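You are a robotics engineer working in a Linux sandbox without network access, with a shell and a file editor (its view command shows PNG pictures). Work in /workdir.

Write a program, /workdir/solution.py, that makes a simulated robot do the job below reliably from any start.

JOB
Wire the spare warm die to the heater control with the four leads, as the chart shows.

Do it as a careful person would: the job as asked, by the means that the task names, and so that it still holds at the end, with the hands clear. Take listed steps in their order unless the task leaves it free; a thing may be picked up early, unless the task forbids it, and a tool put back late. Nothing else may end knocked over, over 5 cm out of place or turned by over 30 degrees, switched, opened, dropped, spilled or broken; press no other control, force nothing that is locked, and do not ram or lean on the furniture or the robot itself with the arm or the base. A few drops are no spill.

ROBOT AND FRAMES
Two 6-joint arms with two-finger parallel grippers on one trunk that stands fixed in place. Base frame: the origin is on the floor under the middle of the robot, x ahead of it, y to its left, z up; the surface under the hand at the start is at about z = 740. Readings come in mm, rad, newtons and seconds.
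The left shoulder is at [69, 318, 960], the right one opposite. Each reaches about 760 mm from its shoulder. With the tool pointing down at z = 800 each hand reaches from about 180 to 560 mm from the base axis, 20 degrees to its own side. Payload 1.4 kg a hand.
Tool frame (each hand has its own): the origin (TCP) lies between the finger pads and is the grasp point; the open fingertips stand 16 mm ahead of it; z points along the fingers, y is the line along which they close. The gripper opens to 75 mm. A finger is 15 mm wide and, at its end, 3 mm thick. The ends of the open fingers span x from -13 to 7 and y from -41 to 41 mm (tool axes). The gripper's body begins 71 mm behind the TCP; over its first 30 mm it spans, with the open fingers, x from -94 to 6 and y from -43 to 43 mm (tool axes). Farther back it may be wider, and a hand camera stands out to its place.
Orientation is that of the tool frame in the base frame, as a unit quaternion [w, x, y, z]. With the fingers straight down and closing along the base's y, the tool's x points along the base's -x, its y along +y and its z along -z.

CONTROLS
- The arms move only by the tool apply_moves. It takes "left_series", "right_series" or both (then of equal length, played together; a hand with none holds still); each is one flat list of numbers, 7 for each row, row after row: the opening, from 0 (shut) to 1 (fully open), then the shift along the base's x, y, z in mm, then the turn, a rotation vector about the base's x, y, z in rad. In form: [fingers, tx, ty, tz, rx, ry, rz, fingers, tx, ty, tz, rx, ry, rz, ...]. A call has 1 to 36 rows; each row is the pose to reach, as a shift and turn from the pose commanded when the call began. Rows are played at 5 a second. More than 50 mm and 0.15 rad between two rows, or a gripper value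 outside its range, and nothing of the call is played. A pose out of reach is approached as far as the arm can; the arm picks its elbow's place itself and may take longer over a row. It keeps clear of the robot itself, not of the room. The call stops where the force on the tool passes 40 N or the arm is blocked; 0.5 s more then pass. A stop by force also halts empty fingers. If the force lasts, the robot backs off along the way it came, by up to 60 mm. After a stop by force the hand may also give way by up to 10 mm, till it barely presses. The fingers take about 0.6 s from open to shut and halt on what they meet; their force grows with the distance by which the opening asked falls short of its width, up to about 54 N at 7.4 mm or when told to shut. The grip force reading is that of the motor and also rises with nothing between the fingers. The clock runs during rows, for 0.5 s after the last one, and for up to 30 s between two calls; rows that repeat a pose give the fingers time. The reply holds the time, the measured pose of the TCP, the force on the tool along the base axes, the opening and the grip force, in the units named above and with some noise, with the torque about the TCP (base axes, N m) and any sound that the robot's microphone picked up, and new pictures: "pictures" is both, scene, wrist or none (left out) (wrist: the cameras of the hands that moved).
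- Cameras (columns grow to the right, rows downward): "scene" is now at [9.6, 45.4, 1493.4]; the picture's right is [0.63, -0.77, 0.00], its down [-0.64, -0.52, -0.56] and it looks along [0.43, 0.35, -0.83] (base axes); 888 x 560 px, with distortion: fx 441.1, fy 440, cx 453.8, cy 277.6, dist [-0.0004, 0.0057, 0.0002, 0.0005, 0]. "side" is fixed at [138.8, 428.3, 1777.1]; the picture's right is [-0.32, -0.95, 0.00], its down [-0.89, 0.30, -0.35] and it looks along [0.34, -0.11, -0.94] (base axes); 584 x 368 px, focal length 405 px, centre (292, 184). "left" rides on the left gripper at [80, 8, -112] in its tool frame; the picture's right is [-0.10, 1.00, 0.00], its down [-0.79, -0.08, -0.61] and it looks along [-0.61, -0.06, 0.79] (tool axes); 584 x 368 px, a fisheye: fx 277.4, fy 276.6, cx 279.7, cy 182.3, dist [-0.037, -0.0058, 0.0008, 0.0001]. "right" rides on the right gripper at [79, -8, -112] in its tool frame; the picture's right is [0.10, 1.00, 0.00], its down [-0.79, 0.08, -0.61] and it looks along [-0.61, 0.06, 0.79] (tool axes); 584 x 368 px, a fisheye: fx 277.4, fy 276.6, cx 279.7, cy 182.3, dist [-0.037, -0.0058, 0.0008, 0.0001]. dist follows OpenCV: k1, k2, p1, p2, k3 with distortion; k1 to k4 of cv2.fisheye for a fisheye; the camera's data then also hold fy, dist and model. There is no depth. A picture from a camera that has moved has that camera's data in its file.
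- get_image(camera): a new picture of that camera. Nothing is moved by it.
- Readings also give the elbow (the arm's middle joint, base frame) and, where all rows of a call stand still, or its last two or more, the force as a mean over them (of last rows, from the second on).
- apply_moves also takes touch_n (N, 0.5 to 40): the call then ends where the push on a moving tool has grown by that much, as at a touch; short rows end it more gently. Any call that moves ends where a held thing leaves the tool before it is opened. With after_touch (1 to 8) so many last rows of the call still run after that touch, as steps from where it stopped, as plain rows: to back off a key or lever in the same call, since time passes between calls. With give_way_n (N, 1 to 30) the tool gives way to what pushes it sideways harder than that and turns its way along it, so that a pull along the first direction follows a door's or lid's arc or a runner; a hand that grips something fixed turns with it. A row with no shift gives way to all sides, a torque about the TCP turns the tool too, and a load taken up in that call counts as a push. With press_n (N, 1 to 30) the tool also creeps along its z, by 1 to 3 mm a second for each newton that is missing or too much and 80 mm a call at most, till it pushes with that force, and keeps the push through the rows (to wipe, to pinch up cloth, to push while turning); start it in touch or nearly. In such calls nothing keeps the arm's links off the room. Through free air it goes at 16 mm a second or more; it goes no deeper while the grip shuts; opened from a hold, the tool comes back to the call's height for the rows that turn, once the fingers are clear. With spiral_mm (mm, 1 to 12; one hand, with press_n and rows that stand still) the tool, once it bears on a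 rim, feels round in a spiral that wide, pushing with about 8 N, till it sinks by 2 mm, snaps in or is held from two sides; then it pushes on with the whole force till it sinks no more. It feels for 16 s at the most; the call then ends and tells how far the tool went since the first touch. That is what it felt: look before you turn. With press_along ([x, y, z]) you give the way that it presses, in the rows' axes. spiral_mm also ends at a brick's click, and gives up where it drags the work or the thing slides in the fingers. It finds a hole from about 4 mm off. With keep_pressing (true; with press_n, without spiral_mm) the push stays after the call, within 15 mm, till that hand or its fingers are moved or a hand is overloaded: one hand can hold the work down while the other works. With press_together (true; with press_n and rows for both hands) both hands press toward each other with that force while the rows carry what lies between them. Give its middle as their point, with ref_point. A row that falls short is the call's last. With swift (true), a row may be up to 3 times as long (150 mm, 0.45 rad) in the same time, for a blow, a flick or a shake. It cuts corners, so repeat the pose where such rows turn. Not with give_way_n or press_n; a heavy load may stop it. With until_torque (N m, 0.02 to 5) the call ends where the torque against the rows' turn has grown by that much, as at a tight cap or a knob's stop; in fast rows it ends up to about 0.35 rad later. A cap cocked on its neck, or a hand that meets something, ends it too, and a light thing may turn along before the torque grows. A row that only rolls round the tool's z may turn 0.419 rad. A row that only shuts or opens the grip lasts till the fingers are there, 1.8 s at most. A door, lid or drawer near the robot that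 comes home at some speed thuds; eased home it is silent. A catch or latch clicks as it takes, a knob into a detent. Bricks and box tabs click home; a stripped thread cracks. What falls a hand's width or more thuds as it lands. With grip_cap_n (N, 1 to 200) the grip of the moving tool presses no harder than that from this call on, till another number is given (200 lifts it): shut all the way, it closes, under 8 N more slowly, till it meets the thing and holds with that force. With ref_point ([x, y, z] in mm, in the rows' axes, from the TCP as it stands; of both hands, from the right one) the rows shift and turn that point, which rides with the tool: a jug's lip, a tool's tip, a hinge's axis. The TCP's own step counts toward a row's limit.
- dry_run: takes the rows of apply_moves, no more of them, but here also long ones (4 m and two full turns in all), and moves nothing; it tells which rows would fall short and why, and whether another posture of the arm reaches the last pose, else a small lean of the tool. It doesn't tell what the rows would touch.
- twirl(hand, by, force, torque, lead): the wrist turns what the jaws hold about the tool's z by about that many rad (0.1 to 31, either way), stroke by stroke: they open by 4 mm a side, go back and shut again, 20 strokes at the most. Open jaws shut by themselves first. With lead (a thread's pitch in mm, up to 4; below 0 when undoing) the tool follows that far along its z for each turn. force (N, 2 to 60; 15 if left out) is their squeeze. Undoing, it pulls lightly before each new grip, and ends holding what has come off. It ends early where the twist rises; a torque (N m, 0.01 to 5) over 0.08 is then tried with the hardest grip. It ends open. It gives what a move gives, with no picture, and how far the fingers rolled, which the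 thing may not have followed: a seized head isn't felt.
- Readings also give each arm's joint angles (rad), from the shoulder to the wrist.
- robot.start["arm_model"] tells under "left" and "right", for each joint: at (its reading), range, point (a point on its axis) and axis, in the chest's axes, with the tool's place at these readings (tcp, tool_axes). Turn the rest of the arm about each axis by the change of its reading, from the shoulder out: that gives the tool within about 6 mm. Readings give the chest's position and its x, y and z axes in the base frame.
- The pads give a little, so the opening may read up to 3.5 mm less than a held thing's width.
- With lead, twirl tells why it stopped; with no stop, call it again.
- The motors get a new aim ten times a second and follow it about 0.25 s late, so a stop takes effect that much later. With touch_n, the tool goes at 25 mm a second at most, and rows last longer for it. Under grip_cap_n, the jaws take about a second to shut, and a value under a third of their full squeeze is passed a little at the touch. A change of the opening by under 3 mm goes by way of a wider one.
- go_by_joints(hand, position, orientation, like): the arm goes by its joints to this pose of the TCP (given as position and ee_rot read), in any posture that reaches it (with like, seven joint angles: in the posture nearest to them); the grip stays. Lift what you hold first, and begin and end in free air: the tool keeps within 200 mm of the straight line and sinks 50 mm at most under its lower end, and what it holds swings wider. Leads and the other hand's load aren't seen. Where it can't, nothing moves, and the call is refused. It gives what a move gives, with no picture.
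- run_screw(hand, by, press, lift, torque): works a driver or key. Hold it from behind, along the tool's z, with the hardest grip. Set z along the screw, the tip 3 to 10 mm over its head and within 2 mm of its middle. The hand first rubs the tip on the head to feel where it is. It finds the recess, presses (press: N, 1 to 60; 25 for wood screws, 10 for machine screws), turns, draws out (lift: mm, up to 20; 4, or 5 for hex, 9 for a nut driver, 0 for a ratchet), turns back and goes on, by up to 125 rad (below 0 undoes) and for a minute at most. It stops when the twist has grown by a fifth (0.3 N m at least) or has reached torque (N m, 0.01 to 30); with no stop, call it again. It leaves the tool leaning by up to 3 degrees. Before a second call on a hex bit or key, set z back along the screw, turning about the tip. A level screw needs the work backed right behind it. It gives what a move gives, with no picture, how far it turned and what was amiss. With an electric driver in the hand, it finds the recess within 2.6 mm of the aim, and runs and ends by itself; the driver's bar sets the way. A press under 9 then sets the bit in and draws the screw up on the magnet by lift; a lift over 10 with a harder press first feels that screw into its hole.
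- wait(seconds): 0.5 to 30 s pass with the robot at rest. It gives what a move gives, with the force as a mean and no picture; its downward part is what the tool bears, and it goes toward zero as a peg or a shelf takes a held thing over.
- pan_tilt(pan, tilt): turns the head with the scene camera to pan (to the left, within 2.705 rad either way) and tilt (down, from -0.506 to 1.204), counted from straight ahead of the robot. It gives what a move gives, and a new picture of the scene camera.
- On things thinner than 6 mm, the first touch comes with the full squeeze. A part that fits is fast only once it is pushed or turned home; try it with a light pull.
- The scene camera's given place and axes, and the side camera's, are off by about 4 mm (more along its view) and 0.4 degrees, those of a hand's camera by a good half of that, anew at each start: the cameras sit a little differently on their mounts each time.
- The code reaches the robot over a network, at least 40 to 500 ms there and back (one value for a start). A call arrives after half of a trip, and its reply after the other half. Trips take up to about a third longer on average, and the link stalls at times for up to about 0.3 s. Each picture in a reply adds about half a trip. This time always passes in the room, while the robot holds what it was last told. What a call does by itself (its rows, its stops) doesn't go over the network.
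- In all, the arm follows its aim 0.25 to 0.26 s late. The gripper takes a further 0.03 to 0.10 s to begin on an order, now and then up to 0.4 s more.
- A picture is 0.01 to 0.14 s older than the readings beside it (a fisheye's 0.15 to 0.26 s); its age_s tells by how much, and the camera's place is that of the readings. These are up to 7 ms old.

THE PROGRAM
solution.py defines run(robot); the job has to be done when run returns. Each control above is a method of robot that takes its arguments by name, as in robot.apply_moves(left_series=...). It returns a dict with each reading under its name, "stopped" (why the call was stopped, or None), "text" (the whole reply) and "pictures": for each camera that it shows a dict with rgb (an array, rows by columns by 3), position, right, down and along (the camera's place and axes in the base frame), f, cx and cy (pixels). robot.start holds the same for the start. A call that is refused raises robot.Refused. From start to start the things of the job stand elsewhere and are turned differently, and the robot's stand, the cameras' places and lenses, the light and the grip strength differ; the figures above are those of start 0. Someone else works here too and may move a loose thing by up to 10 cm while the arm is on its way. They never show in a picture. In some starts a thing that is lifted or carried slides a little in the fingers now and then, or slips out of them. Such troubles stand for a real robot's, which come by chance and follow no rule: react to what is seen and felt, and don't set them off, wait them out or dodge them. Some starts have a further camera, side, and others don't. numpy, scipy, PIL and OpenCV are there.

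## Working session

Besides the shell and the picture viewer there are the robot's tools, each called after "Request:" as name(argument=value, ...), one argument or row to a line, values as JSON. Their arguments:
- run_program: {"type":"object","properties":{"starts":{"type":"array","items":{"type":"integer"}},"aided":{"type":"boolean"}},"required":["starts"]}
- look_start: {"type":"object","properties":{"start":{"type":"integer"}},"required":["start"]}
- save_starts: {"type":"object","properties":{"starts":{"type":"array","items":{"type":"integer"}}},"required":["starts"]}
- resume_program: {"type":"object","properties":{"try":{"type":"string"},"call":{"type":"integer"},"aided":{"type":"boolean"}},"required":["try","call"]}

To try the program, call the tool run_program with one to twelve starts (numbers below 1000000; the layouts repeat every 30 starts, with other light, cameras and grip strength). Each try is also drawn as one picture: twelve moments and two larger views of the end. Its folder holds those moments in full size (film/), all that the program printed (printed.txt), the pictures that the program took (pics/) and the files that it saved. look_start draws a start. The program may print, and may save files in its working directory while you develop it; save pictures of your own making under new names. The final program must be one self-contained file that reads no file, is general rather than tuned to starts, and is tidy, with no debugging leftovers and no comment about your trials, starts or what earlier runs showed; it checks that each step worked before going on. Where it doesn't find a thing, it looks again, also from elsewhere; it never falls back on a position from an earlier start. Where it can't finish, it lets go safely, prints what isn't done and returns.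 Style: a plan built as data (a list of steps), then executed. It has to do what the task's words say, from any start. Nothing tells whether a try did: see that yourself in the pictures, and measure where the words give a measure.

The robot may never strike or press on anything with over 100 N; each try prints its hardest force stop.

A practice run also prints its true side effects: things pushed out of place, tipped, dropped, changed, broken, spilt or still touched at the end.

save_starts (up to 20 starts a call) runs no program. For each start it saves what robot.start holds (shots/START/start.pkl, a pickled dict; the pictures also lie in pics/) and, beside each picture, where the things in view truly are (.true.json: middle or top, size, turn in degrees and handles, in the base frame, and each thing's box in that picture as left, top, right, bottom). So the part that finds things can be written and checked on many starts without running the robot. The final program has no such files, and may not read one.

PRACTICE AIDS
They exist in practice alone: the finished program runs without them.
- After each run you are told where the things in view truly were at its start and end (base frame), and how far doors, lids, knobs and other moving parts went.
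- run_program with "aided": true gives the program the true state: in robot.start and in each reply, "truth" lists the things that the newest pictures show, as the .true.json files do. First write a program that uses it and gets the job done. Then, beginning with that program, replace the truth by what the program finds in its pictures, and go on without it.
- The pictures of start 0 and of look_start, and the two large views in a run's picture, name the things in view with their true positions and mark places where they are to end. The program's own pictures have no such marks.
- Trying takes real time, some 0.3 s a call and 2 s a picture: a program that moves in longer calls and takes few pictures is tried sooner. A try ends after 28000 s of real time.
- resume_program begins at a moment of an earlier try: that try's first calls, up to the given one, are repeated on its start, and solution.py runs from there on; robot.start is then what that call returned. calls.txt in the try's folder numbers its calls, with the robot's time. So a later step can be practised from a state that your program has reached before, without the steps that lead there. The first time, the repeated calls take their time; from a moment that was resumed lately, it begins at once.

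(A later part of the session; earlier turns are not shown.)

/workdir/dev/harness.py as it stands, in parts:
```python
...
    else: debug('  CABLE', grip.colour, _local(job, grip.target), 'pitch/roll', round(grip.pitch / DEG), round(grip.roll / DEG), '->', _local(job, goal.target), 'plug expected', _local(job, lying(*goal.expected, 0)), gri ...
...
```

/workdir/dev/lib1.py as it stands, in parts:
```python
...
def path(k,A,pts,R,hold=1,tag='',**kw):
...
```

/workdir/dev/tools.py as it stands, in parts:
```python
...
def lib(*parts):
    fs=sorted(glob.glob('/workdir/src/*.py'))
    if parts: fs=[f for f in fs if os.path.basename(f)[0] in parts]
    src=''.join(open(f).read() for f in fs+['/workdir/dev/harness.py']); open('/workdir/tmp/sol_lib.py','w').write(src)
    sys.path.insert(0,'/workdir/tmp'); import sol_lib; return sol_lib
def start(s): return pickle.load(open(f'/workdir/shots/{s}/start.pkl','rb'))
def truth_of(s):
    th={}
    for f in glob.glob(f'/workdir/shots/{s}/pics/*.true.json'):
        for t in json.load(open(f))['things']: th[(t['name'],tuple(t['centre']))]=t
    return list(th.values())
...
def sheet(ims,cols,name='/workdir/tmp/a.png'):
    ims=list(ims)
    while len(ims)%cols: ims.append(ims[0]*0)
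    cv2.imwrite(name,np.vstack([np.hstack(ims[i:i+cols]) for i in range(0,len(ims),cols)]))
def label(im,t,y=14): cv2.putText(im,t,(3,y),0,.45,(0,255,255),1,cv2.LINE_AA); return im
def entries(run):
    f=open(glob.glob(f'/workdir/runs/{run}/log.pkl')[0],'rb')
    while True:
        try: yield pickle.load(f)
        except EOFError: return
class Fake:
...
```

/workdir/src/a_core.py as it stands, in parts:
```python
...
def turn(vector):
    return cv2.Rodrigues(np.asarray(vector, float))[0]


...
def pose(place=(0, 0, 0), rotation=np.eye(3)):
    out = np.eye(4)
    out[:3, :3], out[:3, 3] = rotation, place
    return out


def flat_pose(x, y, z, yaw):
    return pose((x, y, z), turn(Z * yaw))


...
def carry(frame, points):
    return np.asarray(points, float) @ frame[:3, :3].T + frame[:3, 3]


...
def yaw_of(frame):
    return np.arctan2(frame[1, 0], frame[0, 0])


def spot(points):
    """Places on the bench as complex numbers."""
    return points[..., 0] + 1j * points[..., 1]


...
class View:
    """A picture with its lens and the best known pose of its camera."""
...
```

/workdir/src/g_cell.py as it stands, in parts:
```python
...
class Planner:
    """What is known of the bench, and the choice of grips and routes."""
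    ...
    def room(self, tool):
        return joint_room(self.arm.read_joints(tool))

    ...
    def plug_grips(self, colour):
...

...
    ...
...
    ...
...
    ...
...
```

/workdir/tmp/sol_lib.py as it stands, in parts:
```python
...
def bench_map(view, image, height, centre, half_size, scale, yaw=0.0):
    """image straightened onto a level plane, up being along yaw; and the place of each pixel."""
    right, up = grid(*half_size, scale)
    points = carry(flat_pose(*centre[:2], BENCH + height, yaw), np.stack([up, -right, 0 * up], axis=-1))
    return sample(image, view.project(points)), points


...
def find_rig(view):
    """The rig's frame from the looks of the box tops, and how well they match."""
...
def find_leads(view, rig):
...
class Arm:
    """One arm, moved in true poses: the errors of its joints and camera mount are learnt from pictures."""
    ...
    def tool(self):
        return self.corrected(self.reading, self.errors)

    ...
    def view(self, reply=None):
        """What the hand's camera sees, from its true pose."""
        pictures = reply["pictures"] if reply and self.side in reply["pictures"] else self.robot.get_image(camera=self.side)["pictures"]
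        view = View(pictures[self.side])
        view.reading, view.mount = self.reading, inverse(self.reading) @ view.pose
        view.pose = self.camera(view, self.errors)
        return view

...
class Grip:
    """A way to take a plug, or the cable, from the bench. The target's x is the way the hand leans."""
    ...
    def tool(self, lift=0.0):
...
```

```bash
        """The grips from which a loose plug can go straight into its socket, the best first."""
        grips = [Grip(colour, plug) for plug in self.leads[colour].plugs]
        costs = [self.strain(grip) + ramp(self.leeway(grip), 6, 0) + self.failed_at(grip) + 9 * (self.leeway(grip) < 0) for grip in grips]
        return [grips[index] for index in np.argsort(costs) if costs[index] < 2]

    def awkward(self, places, yaws):
        """About zero where a plug is easy to take, and growing with the way to such a pose."""
        xs, ys, turns = self.FIELD
        if self.awkwardness is None:
            easy = np.array([[[-270 < x < -70 and self.strain(Grip("", self.rig @ flat_pose(x, y, BODY[2], yaw))) < 0.4
                               for yaw in turns] for y in ys] for x in xs])
            way = ndimage.distance_transform_edt(~np.tile(easy, 3), sampling=(20, 40, 30))
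            self.awkwardness = ndimage.gaussian_filter(np.minimum(way, 1) + way / 120, (0.9, 0.5, 0.8), mode="nearest")
        local = (places - spot(self.rig[:3, 3])) * np.exp(-1j * yaw_of(self.rig))
        cells = [(local.real - xs[0]) / 20, (local.imag - ys[0]) / 40, len(turns) * (1 + (yaws - yaw_of(self.rig)) / (2 * np.pi) % 1)]
        return ndimage.map_coordinates(self.awkwardness, cells, order=1, mode="nearest")

    def crowded(self, colour, places, yaws):
        """About one where a plug would lie on another lead, and zero where it is well clear."""
        others = np.concatenate([lead.outline for name, lead in self.leads.items() if name != colour] + [[np.inf]])
        return sum(ramp(np.abs((places + ahead * np.exp(1j * yaws))[:, None] - others).min(axis=1), 45, 12) for ahead in (-10, 20)) / 2

    def anchors(self, colour):
        """Where the cable leaves the seated plugs of a lead."""
        return [spot(carry(socket_pose(self.rig, name), -X * (BODY[0] + BOOT))) for name in self.wiring[colour] if name in self.seated]

    def destinations(self, colour, slack):
        """Places in front of the boxes to which a point of a lead can be taken, slack being its way to a seated end."""
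        places = spot(carry(self.rig, [(x, y, 0) for x in range(-270, -80, 20) for y in range(-420, 421, 35)]))
        for anchor in self.anchors(colour):
            places = places[np.abs(places - anchor) < slack]
        return places

    def plug_rest(self, colour, held_at):
        """A grip that lays a held plug down where it is easy to take again."""
        places, yaws = (axis.ravel() for axis in np.meshgrid(self.destinations(colour, CABLE_LENGTH - 80), yaw_of(self.rig) + self.FIELD[2]))
        costs = 2 * self.awkward(places, yaws) + self.crowded(colour, places, yaws) + np.abs(places - spot(held_at[:3, 3])) / 500
        best = np.argmin(costs + np.abs(wrap(yaws - yaw_of(held_at))) / 3)
        return Grip(colour, lying(places[best], yaws[best], BODY[2]))

    def loose_ends(self, colour):
        """For each loose end: its plug, if seen, and from each point of the cable the path to where that plug is."""
        lead, ends = self.leads[colour], []
        boots = [spot(carry(plug, -X * (BODY[0] + BOOT))) for plug in lead.plugs]
        for plug, boot in zip(lead.plugs, boots):
            ends.append((plug, [np.r_[path, spot(plug[:3, 3])] for path in lead.trace(boot)]))
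        known = boots + self.anchors(colour)
        if len(known) < 2 and len(lead.spots) > 1:
            origin = known[0] if known else max(lead.trace(lead.spots[0]), key=length_of)[0]
            longest = max(lead.trace(origin), key=lambda path: length_of(path) * (np.abs(np.diff(path[:-1])).max(initial=0) < 70))
            way = longest[0] - longest[min(3, len(longest) - 1)]
            beyond = longest[0] + way / max(abs(way), 1) * (np.clip(CABLE_LENGTH - length_of(longest), 0, 450 if known else 60) + BOOT + BODY[0])
            ends.append((None, [np.r_[path, beyond] for path in lead.trace(longest[0] + 0.1 * way)]))
        return ends

    def cable_grips(self, colour, paths):
        """The best grips along the cable: each with its cost and its path to the loose end."""
        lead, found = self.leads[colour], []
        for (_, _, along), path in zip(lead.cable, paths):
            if length_of(path) < BOOT + BODY[0] + 14 or any(abs(path[0] - anchor) < 130 for anchor in self.anchors(colour)):
                continue
            for yaw in (along, along + np.pi):
                grips = [Grip(colour, lying(path[0], yaw, CABLE_RADIUS), False, pitch * DEG, roll * DEG)
                         for pitch in (15, 0, 35) for roll in (0, -22, 22)]
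                costs = [self.strain(grip) + abs(grip.roll) + abs(grip.pitch - 15 * DEG) / 3 for grip in grips]
                grip, leeway = grips[np.argmin(costs)], self.leeway(grips[0])
                cost = min(costs) + ramp(leeway, 8, 0) + 3 * (leeway < 0) + 1.5 * self.failed_at(grip) + length_of(path) / 160
                if cost < np.inf:
                    found.append((cost + np.abs(np.diff(path[:-1])).max() / 60, grip, path))
        return sorted(found, key=lambda item: item[0])

    def best_move(self, grip, path):
        """Where to take a gripped cable so that its plug comes to lie well: the cost, and the grip there."""
        slack = CABLE_LENGTH + BOOT + BODY[0] - length_of(path) - 45
        places, turns = (axis.ravel() for axis in np.meshgrid(self.destinations(grip.colour, slack), np.arange(-125, 126, 25) * DEG))
        points, headings = drag(path, places, turns)
        local = (points - spot(self.rig[:3, 3])) * np.exp(-1j * yaw_of(self.rig))
        costs = (2.5 * self.awkward(points[-1], headings) + 1.5 * self.crowded(grip.colour, points[-1], headings)
                 + ((local.real > -15) & (np.abs(local.imag) < 260)).any(axis=0) + np.abs(places - path[0]) / 400 + np.abs(turns) / 4
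                 + 2 * ((np.abs(places - path[0]) < 25) & (np.abs(turns) < 30 * DEG)))
        joints = self.arm.read_joints(grip.tool())
        for index in np.argsort(costs)[:400]:
            there = Grip(grip.colour, lying(places[index], yaw_of(grip.target) + turns[index], CABLE_RADIUS), False, grip.pitch)
            change = self.arm.read_joints(there.tool()) - joints
            if abs(change[0] - change[5] - turns[index]) < np.pi / 2 and self.strain(there, 15) < 1:
                there.expected = points[-1, index], headings[index]  #D
                return costs[index], there
        return np.inf, None

    def relay(self, colour, ends):
        """The grips, before and after, that best bring one of these ends to hand; None if there are none."""
        options = []
        for _, paths in ends:
            taken = []
            for cost, grip, path in self.cable_grips(colour, paths):
                if len(taken) < 8 and all(abs(path[0] - place) > 25 or abs(wrap(yaw_of(grip.target) - yaw)) > 2 for place, yaw in taken):
                    taken.append((path[0], yaw_of(grip.target)))
                    more, there = self.best_move(grip, path)
                    if there:
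                        grip.info = round(cost, 2), round(more, 2), round(length_of(path))  #D
                        options.append((cost + more, grip, there))
        return min(options, key=lambda item: item[0])[1:] if options else None

    def next_move(self, colour):
        """A grip on a plug and its socket, or a grip on the cable and where to take it; None if nothing can be done."""
        ends, grips = self.loose_ends(colour), self.plug_grips(colour)
        buried = [end for end in ends if end[1] and carry(inverse(self.rig), (end[1][0][-1].real, end[1][0][-1].imag, 0))[0] > 40]
        move = self.relay(colour, buried) if buried and len(ends) > 1 else None
        if grips and not move:
            free = [name for name in self.wiring[colour] if name not in self.seated]
            middle = self.leads[colour].outline.mean()
            to_left = ((spot(grips[0].target[:3, 3]) - middle) * np.exp(-1j * yaw_of(self.rig))).imag
            return grips[0], max(free, key=lambda name: SOCKETS[name] * to_left)
        return move or self.relay(colour, ends)


EOF
cat > src/h_skills.py <<'EOF'
# ---------------------------------------------------------------- the work

# Poses in the rig's frame from which the hand looks: x, y, z, then yaw, pitch and roll in degrees.
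CALIBRATION_STANDS = [(-120, -60, 130, 0, 30, 0), (-90, -150, 90, 0, 38, 15), (-110, 60, 90, -70, 35, 0), (-90, 110, 90, 0, 38, -15),
                      (-190, 0, 110, 0, 15, 0), (-110, -80, 90, 70, 35, 0), (-170, -120, 90, 45, 20, 20), (-170, 60, 90, -45, 20, -20),
                      (-80, 0, 90, 0, 38, 0), (-150, -200, 90, 20, 40, 0)]
SEARCH_STANDS = [(-150, 0, 200, 90, 0, 0), (-150, 0, 200, -90, 0, 0), (-130, 250, 200, 70, 0, 0), (-130, -200, 200, -70, 0, 0),
                 (20, 0, 220, 90, 0, 0), (20, 0, 220, -90, 0, 0)]
HEAD_TURNS = [(0, 0.95), (0.1, 1.1), (-0.25, 0.9), (0.3, 0.85), (-0.1, 0.7)]  # pan away from the boxes, and tilt
PIN_OFFSETS = [(0, 0), (0, 2.5), (0, -2.5), (2.5, 0), (-2.5, 0)]  # aside and up, for one try after another
HOME_GAP = 5.0


class Job:
    """The robot's skills. Each checks its result and raises Setback if it did not work."""

    def __init__(self, robot):
        self.robot = robot
        self.arms = [Arm(robot, side) for side in ("left", "right")]
        self.arm = self.rig = self.wiring = self.plan = self.holding = None
        self.unsure, self.fresh = set(), False

    # ------------------------------------------------------------ moving

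    @staticmethod
    def rest_pose(arm):
        return arm.tool_at(np.array([1.8 * np.sign(arm.shoulder[1]), 0.2, 1.45, 1.35, 0, 0]))

    def stand(self, x, y, z, *angles):
        """A looking pose; None if the hand cannot stand there."""
        tool = self.rig @ tool_pose((x, y, z), *np.multiply(angles, DEG))
        return tool if self.plan.room(tool) > 0.1 and self.plan.clearance(tool, 20) > 30 else None

    def travel(self, goal, load=NO_LOAD, height=95.0, opening=None, look=False):
        arm, self.fresh = self.arm, False
        route = self.plan.route(goal, max(arm.width, opening or 0), load, height)
        reply = arm.play([arm.order(tool) for tool in route], opening, look=look)
        if reply["stopped"] or np.linalg.norm(arm.tool[:3, 3] - goal[:3, 3]) > 15:
            raise Setback("the arm did not get where it was sent")
        return reply

    def clear_view(self):
        for arm in self.arms:
            raised = shifted(arm.tool, Z * max(0, BENCH + 250 - arm.tool[2, 3]))
            if arm.play([arm.order(tool) for tool in arm.sweep(raised, self.rest_pose(arm))], opening=20)["stopped"]:
                raise Setback(f"the {arm.side} arm was stopped on its way aside")

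    def park(self):
        if np.linalg.norm(self.arm.tool[:3, 3] - self.rest_pose(self.arm)[:3, 3]) > 20:
            self.travel(self.rest_pose(self.arm), height=130)

    # ------------------------------------------------------------ looking

    def head_view(self, pan, tilt):
        return View(self.robot.pan_tilt(pan=float(pan), tilt=float(tilt))["pictures"]["scene"])

    def bench_view(self, pan=0.0, tilt=0.95):
        return self.head_view(np.angle(spot(carry(self.rig, -60 * X))) + pan, tilt)

    def find_boxes(self):
        for pan, tilt in [(0.5, 0.95), (0, 0.95), (-0.5, 0.95), (0.9, 1.05), (0.3, 0.7)]:
            self.rig, match = find_rig(self.head_view(pan, tilt), 550 * np.array([np.cos(pan), np.sin(pan), 0]))
            if match > 0.5:
                debug("rig", self.rig[:2, 3], yaw_of(self.rig) / DEG, match)  #D
                self.arm = self.arms[int(self.rig[1, 3] < 0)]
                return
        raise Setback("the heater control and the die holder were not found")

    def read_wiring(self):
        for pan, tilt in HEAD_TURNS:
            self.wiring = read_chart(self.bench_view(pan, tilt))
            if self.wiring:
                debug("chart", pan, tilt, self.wiring)  #D
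                self.plan = Planner(self.arm, self.rig, self.wiring)
                return
        raise Setback("the chart could not be read")

    def calibrate(self):
        """Look at the fronts from several poses to learn the arm's errors."""
        arm = self.arm
        for stand in CALIBRATION_STANDS:
            tool = self.stand(*stand)
            if tool is not None:
                view = arm.view(self.travel(tool, height=110, look=True))
                known = len(arm.sightings) > 1
                match = match_fronts(view, self.rig, arm.tool[:3, 3], (5, 1.5 * DEG) if known else (15, 4 * DEG), 12 if known else 36)
                debug("  calib", match and (len(match[1]), round(np.abs(view.project(match[1]) - match[2]).mean(), 1)))  #D
                if match:
                    arm.learn(view, *match[1:])
        debug("errors", arm.errors[:6] / DEG, arm.errors[6:12], arm.errors[12:] / DEG)  #D
        if len(arm.sightings) < 3:
            raise Setback("the hand's camera did not find the sockets")

    def sight_fronts(self, reply):
        """The hand's picture, and the rig's frame as it shows there."""
        view = self.arm.view(reply)
        match = match_fronts(view, self.rig, self.arm.tool[:3, 3], (3, 0.15 * DEG), 10)
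        if not match:
            raise Setback("the hand's camera did not find the sockets")
        return view, view.pose @ inverse(match[0]) @ self.rig

    def survey(self, pan=0.0, tilt=0.95):
        """Find the leads, and note the sockets that do not look as they should."""
        self.park()
        view = self.bench_view(pan, tilt)
        self.plan.leads, self.fresh = find_leads(view, self.rig), True
        SPY.note("survey", (self.rig, self.arm.errors, set(self.plan.seated), list(self.plan.failures), self.wiring))  #D
        debug("survey", {colour: (len(lead.plugs), len(lead.cable)) for colour, lead in self.plan.leads.items()})  #D
        for colour, sockets in self.wiring.items():
            for socket in self.plan.seated.intersection(sockets):
                gap = find_gap(view, self.rig, socket, colour)
                if gap is None or gap > HOME_GAP + 2:
                    self.unsure.add(socket)

    def search(self, colour):
        """Look for a lead from other places, until something can be done with it."""
        for pan, tilt in HEAD_TURNS[1:3]:
            self.survey(pan, tilt)
            move = self.plan.next_move(colour)
            if move:
                return move
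        for stand in SEARCH_STANDS:
            tool = self.stand(*stand)
            if tool is not None:
                self.plan.leads = find_leads(self.arm.view(self.travel(tool, look=True)), self.rig)
                move = self.plan.next_move(colour)
                if move:
                    return move
        raise Setback(f"no part of the {colour} lead was found within reach")

    def find_target(self, view, grip, reach):
        """Move the grip's target to where this picture shows it."""
        place, yaw, found = grip.target[:3, 3], yaw_of(grip.target), None
        if grip.on_plug:
            plug, score = search_plug(view, grip.colour, place, reach, yaw + np.arange(-30, 31, 10) * DEG)
            plug, share = fit_plug(view, grip.colour, plug, np.r_[6, 3, 3, 1.5 * DEG, 1.5 * DEG, 6 * DEG])
            debug("     plug seen", plug[:3, 3] - place, round(wrap(yaw_of(plug) - yaw) / DEG), round(score, 2), round(share, 2))  #D
            if score > 0.55 and share > 0.4:
                found = flat_pose(*plug[:3, 3], yaw_of(plug))
        else:
            paint, points = bench_map(view, view.paint(grip.colour), CABLE_RADIUS, place, (reach + 12, reach + 12), 1, yaw)
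            cable = cable_points(paint, points, 1, 3)
            if len(cable):
                x, y, along = cable[np.abs(spot(cable) - spot(place)).argmin()]
                debug("     cable seen", np.r_[x, y] - place[:2], round(wrap(2 * (along - yaw)) / 2 / DEG))  #D
                if np.cos(2 * (along - yaw)) > 0:
                    found = flat_pose(x, y, place[2], yaw + wrap(2 * (along - yaw)) / 2)
        if found is None:
            raise Setback(f"the {grip.colour} lead is not where it was")
        grip.target = found
        if self.plan.clearance(grip.tool(), grip.opening) < 3 or self.plan.room(grip.tool()) < 0.03:
            raise Setback(f"there is no room for the hand at the {grip.colour} lead")

    # ------------------------------------------------------------ picking up and laying down

    def shut(self, grip, look=False):
        arm = self.arm
        self.holding = grip
        reply = arm.play([arm.aim], opening=0, hold=4, touching=True, look=look)
        debug("     shut", arm.width)  #D
        self.check_hold()
        return reply

    def check_hold(self):
        low, high = (11.5, 15.5) if self.holding.on_plug else (1.2, 5.5)
        if not low < self.arm.width < high:
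            raise Setback(f"the {self.holding.colour} lead is not properly in the fingers")

    def release(self, way):
        """Open the fingers and draw them away."""
        arm = self.arm
        arm.play([arm.aim], opening=max(self.holding.opening, arm.width + 8), hold=2, touching=True)
        self.holding = None
        return arm.play([arm.order(shifted(arm.tool, way))], step=15)

    def take(self, grip):
        """Close the fingers on the grip's target. Gives the last reply."""
        arm = self.arm
        self.find_target(arm.view(self.travel(grip.tool(45), opening=grip.opening, look=True)), grip, 20)
        self.find_target(arm.view(arm.play([arm.order(grip.tool(lift)) for lift in (35, 19)], step=15, look=True)), grip, 8)
        arm.play([arm.order(grip.tool(17 if grip.on_plug else 9))], step=15)
        arm.play([arm.order(grip.tool(3)), arm.order(grip.tool(), -2 * Z)], step=8, touching=True)
        debug("     down", grip.target[:3, :3].T @ (arm.loaded_tool[:3, 3] - grip.tool()[:3, 3]))  #D
        return self.shut(grip, look=grip.on_plug)

    def lay(self, there):
        self.travel(there.tool(12), height=75 if there.on_plug else 45)
        self.check_hold()
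        self.arm.play([self.arm.order(there.tool(3))], step=8, touching=True)
        self.release(30 * Z)

    def let_go(self):
        """Lay down whatever is in the fingers."""
        grip, arm = self.holding, self.arm
        if grip is None:
            return
        try:
            if grip.on_plug and arm.width > 8 and arm.tool[2, 3] > BENCH + 35:
                self.lay(self.plan.plug_rest(grip.colour, arm.tool @ HELD))
        except Setback as setback:
            print("Setback:", setback)
        if self.holding:
            low = shifted(arm.tool, Z * min(0, BENCH + 22 - arm.tool[2, 3]))
            if arm.width > 1 and self.plan.clearance(low, grip.opening) > 5:
                arm.play([arm.order(low)], step=15, touching=True)
            self.release(-30 * arm.tool[:3, 2])

    # ------------------------------------------------------------ plugging in

    def choose_roll(self, socket, held, standoff):
        """The least roll of a plug about its pin at which the hand fits, from before the socket to home."""
        rolls = sorted(range(-35, 36, 5), key=abs)
        for room in (0.2, 0.07):
            for roll in np.multiply(rolls, DEG):
                far, home = (socket_pose(self.rig, socket, gap, roll) @ inverse(held) for gap in (standoff, 0))
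                if (min(self.plan.room(far), self.plan.room(home)) > room and self.plan.clearance(far, 14) > -15
                        and self.arm.can_reach(shifted(far, -4 * self.rig[:3, 0]))):
                    return roll
        raise Setback(f"the hand does not reach socket {socket}")

    def refit(self, view, colour, held):
        """The plug's pose in the fingers, changed only if the picture shows that it has slid."""
        guess = self.arm.tool @ held
        seen, share = fit_plug(view, colour, guess, np.r_[4, 1.5, 4, DEG, 6 * DEG, DEG], (8, 5, 3, 2, 1.5))
        moved = np.abs(view.project(carry(seen, CORNERS)) - view.project(carry(guess, CORNERS))).max()
        slide = inverse(guess) @ seen
        debug("     refit", slide[:3, 3], turn_vector(slide) / DEG, round(share, 2), round(moved, 1))  #D
        if share > 0.5 and moved < 2.5:
            return held
        shift, twist = difference(held @ slide, HELD)
        if share < 0.5 or np.linalg.norm(shift) > 7 or np.linalg.norm(twist) > 5 * DEG:
            raise Setback(f"the {colour} plug has slid in the fingers")
        return held @ slide

    def push_home(self, colour, home, held):
        """Push the held plug along its pin to the pose home, ever harder where it sticks. Tells whether it is fast."""
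        arm, force = self.arm, 0.0

        def gap():
            return -carry(inverse(home) @ arm.loaded_tool @ held, np.zeros(3))[0]

        def push(to_gap, newtons):
            goal = home @ pose(-X * to_gap) @ inverse(held)
            arm.play([arm.order(goal, home[:3, 0] * newtons, held[:3, 3])], step=9, touching=True)
            debug("      push", newtons, carry(inverse(home) @ arm.loaded_tool @ held, np.zeros(3)), true_plug(colour, arm.tool[:3, 3]))  #D
            self.check_hold()

        arm.snapped = False
        for _ in range(40):
            before = gap()
            limit = 22 if before < PIN[colour] - 4 else 16 if before < 15 else 8
            if arm.snapped or force > limit:
                break
            push(max(before - 4, -2), force)
            force = max(0, force + (3 if before - gap() < 1.5 else -2 if before - gap() > 5 else 0))
        push(gap(), 0)
        rest = gap()
        if arm.snapped or rest < HOME_GAP - 2:
            push(rest, -4)
            fast = gap() < rest + 3
            push(gap(), 0)
            if fast:
                return True
        force = 0.0
        while gap() < PIN[colour] + 6:
            before = gap()
            push(before + 6, -force)
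            force = force + 3 if gap() - before < 1.5 else force / 2
            if force > 16:
                self.release(-35 * arm.tool[:3, 2])
                raise Setback(f"the {colour} plug sticks in its socket")
        push(gap() + 3, 0)
        return False

    def plug_in(self, grip, socket):
        """Take a plug from the bench and seat it."""
        arm, colour = self.arm, grip.colour
        standoff = PIN[colour] + 12
        roll = self.choose_roll(socket, HELD, standoff)
        view = arm.view(self.take(grip))
        guess = arm.tool @ pose(carry(inverse(arm.loaded_tool), grip.target[:3, 3]) * (1, 0, 1), HELD[:3, :3])
        plug, share = fit_plug(view, colour, guess, np.r_[1.5, 2, 1.5, 0.5 * DEG, 0.7 * DEG, 0.5 * DEG])
        held = inverse(arm.tool) @ plug
        debug("     held", (inverse(HELD) @ held)[:3, 3], round(share, 2), "roll", round(roll / DEG))  #D
        if share < 0.5 or np.linalg.norm(held[:3, 3] - HELD[:3, 3]) > 8:
            raise Setback(f"the {colour} plug does not sit well in the fingers")
        load = carry(held, np.outer((-BODY[0] - BOOT, BODY[0], BODY[0] + PIN[colour]), X) - BODY[2] * Z)
        reply = self.travel(socket_pose(self.rig, socket, standoff, roll) @ inverse(held), load, height=75, look=True)
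        for offset in PIN_OFFSETS:
            self.check_hold()
            view, rig = self.sight_fronts(reply)
            reply, held = None, self.refit(view, colour, held)
            home = shifted(socket_pose(rig, socket, 0, roll), rig[:3, 1:3] @ offset)
            for gap in (standoff - 4, standoff - 8):
                arm.play([arm.order(home @ pose(-X * gap) @ inverse(held))], step=15)
            self.unsure.add(socket)
            fast = self.push_home(colour, home, held)
            self.unsure.discard(socket)
            if fast:
                self.plan.seated.add(socket)
                self.release(-35 * arm.tool[:3, 2])
                return
        raise Setback(f"the {colour} plug did not go into {socket}")

    def inspect(self, colour, socket):
        """Look at a doubtful socket from near, and push a plug home that is only partly in."""
        arm = self.arm
        was_seated = socket in self.plan.seated
        self.plan.seated.discard(socket)
        roll = self.choose_roll(socket, HELD, 15)

        def hand(rig, gap, back):
            return socket_pose(rig, socket, gap, roll) @ inverse(HELD) @ pose(-Z * back)

        view, rig = self.sight_fronts(self.travel(hand(self.rig, 5, 50), opening=PLUG_OPENING, look=True))
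        gap = find_gap(view, rig, socket, colour)
        if gap is not None and not (was_seated and gap < HOME_GAP):
            for back in (35, 22, 0):
                arm.play([arm.order(hand(rig, max(gap, 0), back))], step=10)
            self.shut(Grip(colour, socket_pose(rig, socket, gap)))
            if self.push_home(colour, socket_pose(rig, socket, 0, roll), HELD):
                self.release(-35 * arm.tool[:3, 2])
            else:
                gap = None
                self.let_go()
        self.unsure.discard(socket)
        if gap is not None:
            self.plan.seated.add(socket)

    def advance(self, colour):
        """Do the next thing that this lead needs."""
        doubtful = sorted(self.unsure.intersection(self.wiring[colour]))
        if doubtful:
            return self.inspect(colour, doubtful[0])
        grip, goal = self.plan.next_move(colour) or self.search(colour)
        describe(self, grip, goal)  #D
        self.plan.failures.append((colour, grip.on_plug, spot(grip.target[:3, 3])))
        if grip.on_plug:
            return self.plug_in(grip, goal)
        self.take(grip)
        self.lay(goal)

    def ends_in(self, colour):
        return len(self.plan.seated.intersection(self.wiring[colour]) - self.unsure)

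    def connect(self, colour, ends):
        """Work on a lead until so many of its ends are seen to be seated."""
        for attempt in range(9, -1, -1):
            try:
                if not self.fresh:
                    self.survey()
                if self.ends_in(colour) >= ends:
                    return
                if attempt:
                    self.advance(colour)
            except Setback as setback:
                print("Setback:", setback)
                self.let_go()
                self.fresh = False
        raise Setback(f"the {colour} lead is not plugged in")


EOF
cat > src/i_run.py <<'EOF'
# ---------------------------------------------------------------- the plan

def wiring_steps(job):
    """Both ends of each lead, beginning with the lead that lies nearest to the boxes."""

    def nearness(colour):
        places = (job.plan.leads[colour].outline - spot(job.rig[:3, 3])) * np.exp(-1j * yaw_of(job.rig))
        return places.real.mean() if len(places) else np.inf

    return [(f"plug in end {ends} of the {colour} lead", job.connect, (colour, ends))
            for colour in sorted(job.wiring, key=nearness, reverse=True) for ends in (1, 2)]


def execute(steps):
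    """Do the steps in their order. Gives those that failed."""
    failed = []
    for title, action, arguments in steps:
        debug("==", title)  #D
        try:
            action(*arguments)
        except Setback as setback:
            print(f"Could not {title}: {setback}")
            failed.append(title)
    return failed


def run(robot):
    job = Job(robot)
    preparation = [("move the arms out of the view", job.clear_view, ()), ("find the boxes", job.find_boxes, ()),
                   ("read the chart", job.read_wiring, ()), ("calibrate the hand", job.calibrate, ()), ("find the leads", job.survey, ())]
    for step in preparation:
        if execute([step]) and execute([step]):
            print("Not done: no lead is plugged in.")
            return
    plan = wiring_steps(job)
    for _ in range(3):
        execute(plan)
        if all(job.ends_in(colour) == 2 for colour in job.wiring):
            break
    execute([("let go", job.let_go, ()), ("take the hand away", job.park, ())])
    missing = [f"{colour} in {socket}" for colour, sockets in job.wiring.items() for socket in sockets
               if socket not in job.plan.seated - job.unsure]
    print("Not done: " + ", ".join(missing) if missing else "All four leads are plugged in as the chart shows.")
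EOF
python3 - <<'EOF'
def sub(p,a,b):
    s=open(p).read(); assert a in s,(p,a); open(p,'w').write(s.replace(a,b))
sub('/workdir/src/g_cell.py','NO_LOAD = np.zeros((0, 3))','HELD = inverse(tool_pose((-PLUG_AHEAD, 0, 12), 0, PLUG_PITCH))  # such a plug in the tool\'s frame\nNO_LOAD = np.zeros((0, 3))')
sub('/workdir/src/d_survey.py','def find_rig(view):\n    """The rig\'s frame from the looks of the box tops, and how well they match."""','def find_rig(view, near):\n    """The rig\'s frame from the looks of the box tops, and how well they match."""')
sub('/workdir/src/d_survey.py','search(np.array([500.0, 250.0, 0.0]), half, np.arange(-75, 91, 3) * DEG)','search(near, half, np.angle(spot(near)) + np.arange(-81, 82, 3) * DEG)')
EOF
cat > dev/harness.py <<'EOF'


# ================= dev harness
import pickle as _pickle, time as _time, traceback as _tb
np.set_printoptions(precision=1, suppress=True, linewidth=170, legacy='1.25')
_DBG = None
def debug(*a):
    if _DBG: _print(f'[{SPY.n}]', *a, file=_DBG, flush=True)
_print = print
def print(*a):
    _print(*a); debug('PRINT', *a)
def true_plug(colour, near):
    t = [t for t in SPY.truth or [] if t['name'] == colour + ' plug']
    if not t: return ''
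    t = min(t, key=lambda t: np.linalg.norm(np.array(t['centre']) - near)); return t['centre'], t['tilt']
def _local(job, T): return np.r_[carry(inverse(job.rig), T[:3, 3])[:2], wrap(yaw_of(T) - yaw_of(job.rig)) / DEG].round()
def describe(job, grip, goal):
    if grip.on_plug: debug('  PLUG', grip.colour, _local(job, grip.target), '->', goal, 'strain %.2f leeway %.0f' % (job.plan.strain(grip), job.plan.leeway(grip)))
    else: debug('  CABLE', grip.colour, _local(job, grip.target), 'pitch/roll', round(grip.pitch / DEG), round(grip.roll / DEG), '->', _local(job, goal.target), 'plug expected', _local(job, lying(*goal.expected, 0)), grip.info, 'plugs', [_local(job, p) for p in job.plan.leads[grip.colour].plugs])
class _Spy:
    def __init__(s, robot):
        s._r = robot; s.start = robot.start; s.Refused = robot.Refused; s.n = 0; s.truth = robot.start.get('truth'); s.t = 0
        s.f = open('log.pkl', 'wb'); s.note('start', robot.start)
    def note(s, tag, data):
        _pickle.dump((s.n, tag, data), s.f); s.f.flush()
    def __getattr__(s, name):
        def call(**kw):
            r = getattr(s._r, name)(**kw); s.n += name != 'dry_run'; s.t = r.get('time_s', s.t)
            if r.get('truth'): s.truth = r['truth']
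            s.note(name, (kw, r))
            if r.get('stopped'): debug('   !! stopped', r['stopped'])
            for line in r['text'].split('\n'):
                if name != 'dry_run' and ('heard' in line or 'short' in line or 'left the' in line): debug('   ..', line[:200])
            return r
        return call
_run = run
def run(robot):
    global SPY, _DBG
    SPY = _Spy(robot); _DBG = open('debug.txt', 'w')
    try: _run(SPY)
    except Exception: debug(_tb.format_exc()); raise
    finally: _print('calls', SPY.n, 'cpu %.0f' % _time.process_time())
EOF
python3 - <<'EOF'
p='/workdir/dev/tools.py'; s=open(p).read()
s=s.replace("src=''.join(open(f).read() for f in fs);","src=''.join(open(f).read() for f in fs+['/workdir/dev/harness.py']);")
open(p,'w').write(s)
EOF
dev/mk.sh
```

```text
built
```

```bash
cd /workdir; cat >> dev/tools.py <<'EOF'
def plan_map(S,view,plan,moves=(),k=0.8,half=(470,215),cx=-105):
    """top-down picture in the rig's frame with what was found, and moves"""
    im,_=S.bench_map(view,view.rgb,4,S.carry(plan.rig,(cx,0,0)),half,k,S.yaw_of(plan.rig)); im=im[:,:,::-1].copy()
    def px(z):
        l=(z-S.spot(plan.rig[:3,3]))*np.exp(-1j*S.yaw_of(plan.rig)); return int((half[0]-l.imag)*k),int((half[1]-l.real+cx)*k)
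    C={'red':(0,0,255),'orange':(0,160,255),'green':(0,200,0),'blue':(255,80,0)}
    for c,L in plan.leads.items():
        for z in L.spots: cv2.circle(im,px(z),1,(0,0,0),-1)
        for p in L.plugs: cv2.arrowedLine(im,px(S.spot(p[:3,3])),px(S.spot(S.carry(p,(35,0,0)))),(255,255,255),1,cv2.LINE_AA,tipLength=.3)
    for g,t in moves:
        z=S.spot(g.target[:3,3]); cv2.circle(im,px(z),8,C[g.colour],2)
        if not g.on_plug:
            cv2.line(im,px(z),px(z-30*np.exp(1j*S.yaw_of(g.target))),(0,0,0),2); w=S.spot(t.target[:3,3])
            cv2.arrowedLine(im,px(z),px(w),C[g.colour],1,cv2.LINE_AA,tipLength=.05); cv2.line(im,px(w),px(w-30*np.exp(1j*S.yaw_of(t.target))),(0,0,0),2)
            e,h=t.expected; cv2.arrowedLine(im,px(e),px(e+35*np.exp(1j*h)),C[g.colour],3,cv2.LINE_AA,tipLength=.3)
    return im
WIRING={'red':('H1','C'),'orange':('H2','A'),'green':('T1','D'),'blue':('T2','B')}
EOF
cat > tmp/q1.py <<'EOF'
import sys,time; sys.path.insert(0,'/workdir/dev')
from tools import *
S=lib(); ims=[]
pics=[]
for run in ('014_start13','012_start5','012_start15','012_start29'):
    E=list(entries(run)); pics.append((run,E[0][2],[d[1]['pictures']['scene'] for n,tag,d in E if tag=='pan_tilt'][-1]))
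for s in (2,7): pics.append((str(s),start(s),start(s)['pictures']['scene']))
for name,st,p in pics:
    v=S.View(p); rig,m=S.find_rig(v,550*np.array([.877,.479,0])); arm=S.Arm(Fake(st),'left'); plan=S.Planner(arm,rig,WIRING); plan.leads=S.find_leads(v,rig)
    class J: pass
    J.rig=rig; J.plan=plan; S.debug=lambda *a:print(*a)
    print(name,rig[:2,3],m); moves=[]
    for c in S.PIN:
        t=time.time(); mv=plan.next_move(c)
        if mv: S.describe(J,*mv); moves.append(mv)
        if mv and mv[0].on_plug:
            ends=[e for e in plan.loose_ends(c) if not any(e[0] is g.target for g in plan.plug_grips(c))]
            mv=plan.relay(c,ends)
            if mv: S.describe(J,*mv); moves.append(mv)
    print('  t',time.time()-t)
    ims.append(label(plan_map(S,v,plan,moves),name))
sheet(ims,2)
EOF
python3 tmp/q1.py 2>&1 | sed 's/array//g' | cut -c1-200
```

```text
014_start13 [545.4 340.9] 0.751086
  PLUG red [-105.  192.   90.] -> H1 strain 0.00 leeway 36
  PLUG orange [-249. -306.  -99.] -> A strain 0.00 leeway 50
  PLUG green [-72. 357.  93.] -> T1 strain 0.00 leeway 50
  CABLE green [-34. -62. -81.] pitch/roll 15 22 -> [-190. -280.  -81.] plug expected [-157. -337.  -51.] (0.99, 0.68, 67) plugs [([ -25., -128.,  -90.]), ([-72., 357.,  93.])]
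  PLUG blue [-190.  279.   90.] -> T2 strain 0.00 leeway 50
  t 0.012455224990844727
012_start5 [540.5 334.5] 0.54992104
  CABLE red [ -31. -304.  -89.] pitch/roll 15 22 -> [-150. -350.  -89.] plug expected [-143. -389.  -75.] (0.8, 0.38, 40) plugs [([-24., 142.,  93.]), ([ -33., -344.,  -93.])]
  PLUG orange [-203.  247.   87.] -> H2 strain 0.00 leeway 50
  PLUG green [ -78. -173.  -90.] -> D strain 0.00 leeway 16
  PLUG blue [-97. 402.  84.] -> T2 strain 0.00 leeway 32
  t 0.00978541374206543
012_start15 [438.5 275.1] 0.7358984
  CABLE red [ -76.  -90. -107.] pitch/roll 0 0 -> [-190. -105. -107.] plug expected [-188. -178.  -78.] (0.76, 0.31, 74) plugs [([ 31., 308.,  72.]), ([ -98., -161., -105.])]
  PLUG orange [ -81. -320.  -81.] -> A strain 0.00 leeway 40
  CABLE orange [ -95. -224.  -78.] pitch/roll 15 0 -> [-170. -175. -128.] plug expected [-196. -261.  -87.] (1.47, 0.5, 103) plugs [([ -81., -320.,  -81.]), ([-181.,  152.,   93.]), ([ -95., -276.,  1
  CABLE green [ -31. -122.  -83.] pitch/roll 15 22 -> [-190. -140.  -83.] plug expected [-178. -180.  -69.] (1.04, 0.44, 42) plugs [([ -29., -164.,  -87.]), ([-316.,  526.,  -96.])]
  PLUG blue [-135. -269.  -99.] -> B strain 0.00 leeway 13
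  CABLE blue [-83. 170.  81.] pitch/roll 0 0 -> [-230. -105.  -44.] plug expected [-192. -124.  -23.] (0.62, 1.61, 43) plugs [([-135., -269.,  -99.]), ([-79., 212.,  84.])]
  t 0.4284861087799072
012_start29 [503.1 187.9] 0.7074042
  CABLE red [ -71. -200.  -62.] pitch/roll 35 0 -> [-170.  -35.  -62.] plug expected [-100. -153.  -61.] (1.14, 0.93, 137) plugs [([-91., 150.,  96.]), ([ -40., -330.,  -87.])]
  PLUG orange [-240. -242.  -99.] -> A strain 0.04 leeway 50
  CABLE orange [-184.  196. -100.] pitch/roll 0 -22 -> [-190.   70.   25.] plug expected [-228.   60. -175.] (0.85, 1.88, 41) plugs [([-240., -242.,  -99.]), ([-179.,  236.,   78.])]
  CABLE green [ -43. -180.  -82.] pitch/roll 35 22 -> [-170. -140. -107.] plug expected [-175. -181.  -91.] (0.96, 0.65, 41) plugs [([ -39., -221.,  -84.]), ([-84., 257.,  90.]), ([-313.,  569.,  -99.
  PLUG blue [-134.  -96. -102.] -> B strain 0.00 leeway 42
  t 0.012960433959960938
2 [543.  325.7] 0.7605518
  PLUG red [-110.  178.   97.] -> H1 strain 0.00 leeway 30
  PLUG orange [-224.  186.   94.] -> H2 strain 0.00 leeway 41
  PLUG blue [-157. -130.  -92.] -> B strain 0.00 leeway 47
  t 0.011792659759521484
7 [535.7 328.2] 0.64826304
  PLUG red [-134. -301. -105.] -> C strain 0.00 leeway 50
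  CABLE orange [-33.  26.  80.] pitch/roll 15 -22 -> [-210.  140.   80.] plug expected [-191.  182.   60.] (0.94, 0.59, 47) plugs [([-24.,  72.,  78.])]
  CABLE green [ -48. -204.  -94.] pitch/roll 15 22 -> [-190. -280.  -94.] plug expected [-172. -373.  -65.] (1.41, 0.44, 97) plugs [([-16., 183.,  87.])]
  CABLE blue [-121.  306.   85.] pitch/roll 15 0 -> [-170.  315.   85.] plug expected [-157.  354.   66.] (0.39, 0.15, 41) plugs [([-148., -141.,  -96.])]
  t 0.9557271003723145
```

View /workdir/tmp/a.png

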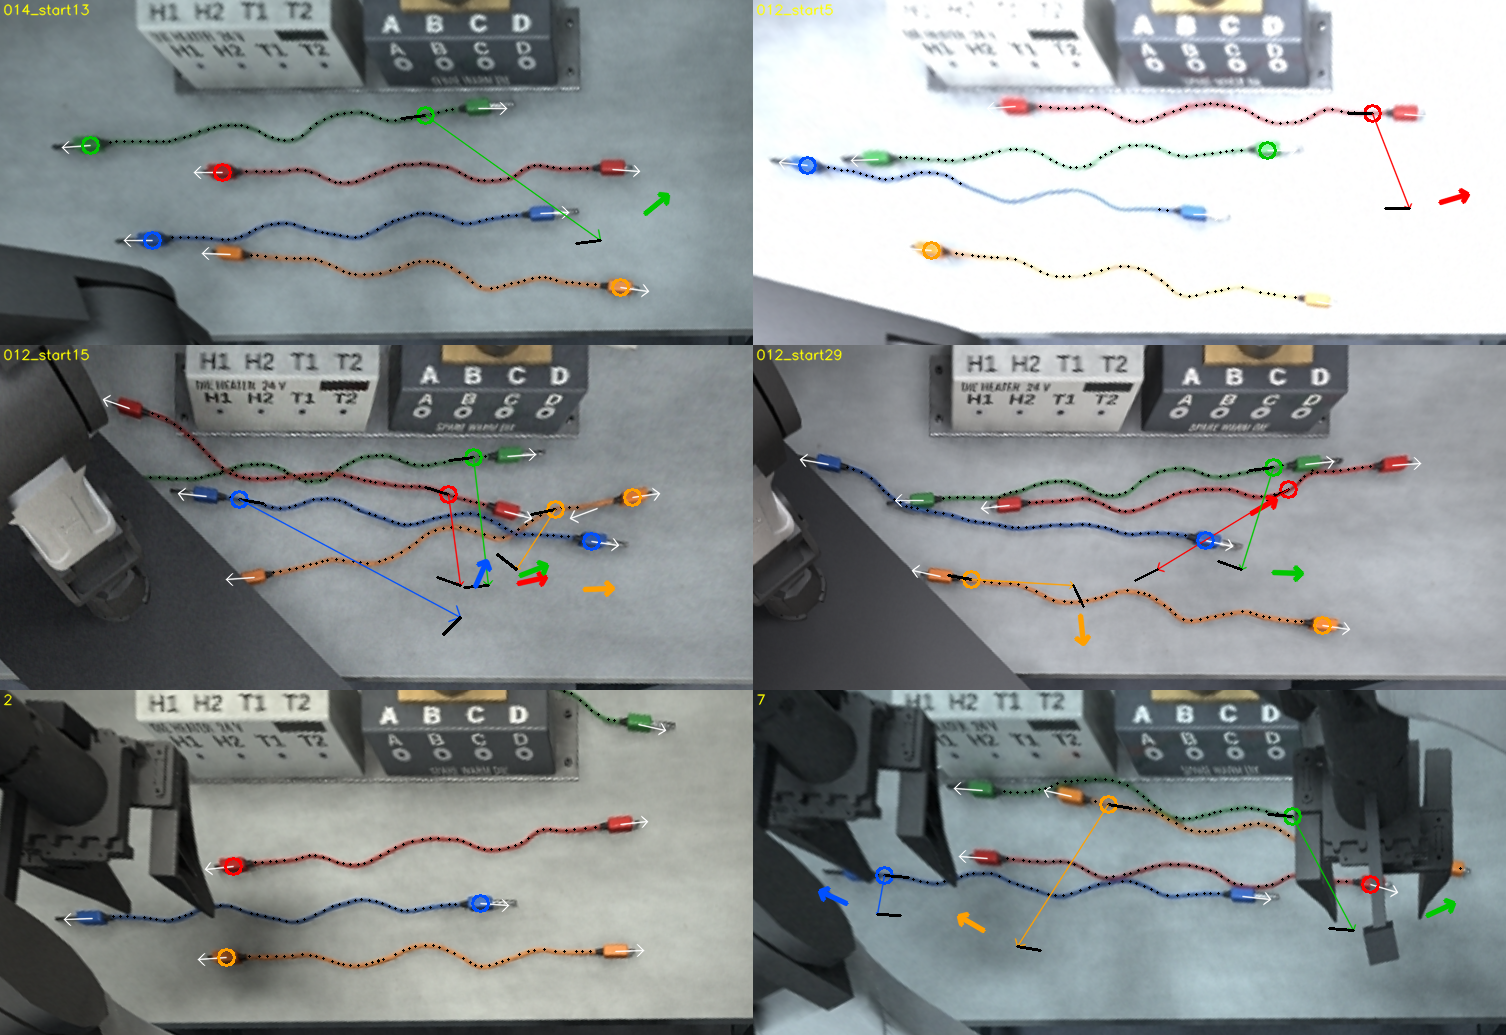

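```bash
cd /workdir; cat > tmp/q2.py <<'EOF'
import sys,time; sys.path.insert(0,'/workdir/dev')
from tools import *
S=lib(); D=S.DEG
st=start(2); v=S.View(st['pictures']['scene']); rig=S.flat_pose(540,329,740,0); arm=S.Arm(Fake(st),'left'); plan=S.Planner(arm,rig,WIRING)
print([t for t in truth_of(2) if 'green' in t['name']])
P=S.flat_pose(603,-8,747,-99*D)
for flip in (0,180):
  for pitch in (0,15,30,42):
    print(flip,pitch,[ '%5.2f'%plan.room(S.Grip('green',P@S.pose(rotation=S.turn(S.Z*flip*D)),True,pitch*D,r*D).tool()) for r in (-45,-35,-25,-15,15,25,35,45)])
ims=[]
for x,y,a in ((540,329,0),(431,263,45),(501,192,45)):
    plan=S.Planner(arm,S.flat_pose(x,y,740,a*D),WIRING); im=np.full((330,900,3),255,np.uint8)
    for X in range(-280,-50,20):
        for Y in range(-440,441,40):
            for yaw in range(0,360,30):
                c=plan.awkward(S.spot(S.carry(plan.rig,[[X,Y,0]])),np.array([(yaw+a)*D]))[0]
                if c<0.6: cv2.line(im,(450-Y,-X),(int(450-Y-11*np.sin(yaw*D)),int(-X-9*np.cos(yaw*D))),(0,140,0) if c<.25 else (0,140,255),1,cv2.LINE_AA)
    cv2.rectangle(im,(450-223,0),(450+223,4),(0,0,0),-1); ims.append(im[:300])
sheet(ims,1)
EOF
python3 tmp/q2.py
```

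```text
[{'name': 'green lead', 'centre': [646.0, 237.0, 743.0], 'corners': [[606.0, 26.0, 747.0], [606.0, 26.0, 747.0], [644.0, 459.0, 747.0], [644.0, 459.0, 747.0]], 'top_z': 747.0}, {'name': 'green plug', 'centre': [603.0, -7.0, 747.0], 'size': [14.0, 14.0, 70.0], 'yaw': 18.0, 'tilt': 90, 'foot_top_z': [740.0, 754.0], 'box': [100, 248, 123, 259]}]
0 0 ['-0.53', '-0.39', '-0.31', '-0.31', '-0.31', '-0.32', ' 0.41', ' 0.71']
0 15 ['-0.49', '-0.34', '-0.31', '-0.31', '-0.32', ' 0.31', ' 0.68', ' 0.78']
0 30 ['-0.45', '-0.31', '-0.31', '-0.31', '-0.13', ' 0.50', ' 0.76', ' 0.73']
0 42 ['-0.41', '-0.31', '-0.31', '-0.31', ' 0.10', ' 0.56', ' 0.73', ' 0.70']
180 0 [' 0.20', ' 0.17', ' 0.16', '-0.32', '-0.31', '-0.31', '-0.40', '-0.54']
180 15 [' 0.08', ' 0.06', '-0.13', '-0.31', '-0.31', '-0.33', '-0.46', '-0.59']
180 30 ['-0.10', '-0.11', '-0.31', '-0.31', '-0.31', '-0.42', '-0.54', '-0.65']
180 42 ['-0.36', '-0.32', '-0.31', '-0.31', '-0.40', '-0.50', '-0.61', '-0.71']
```

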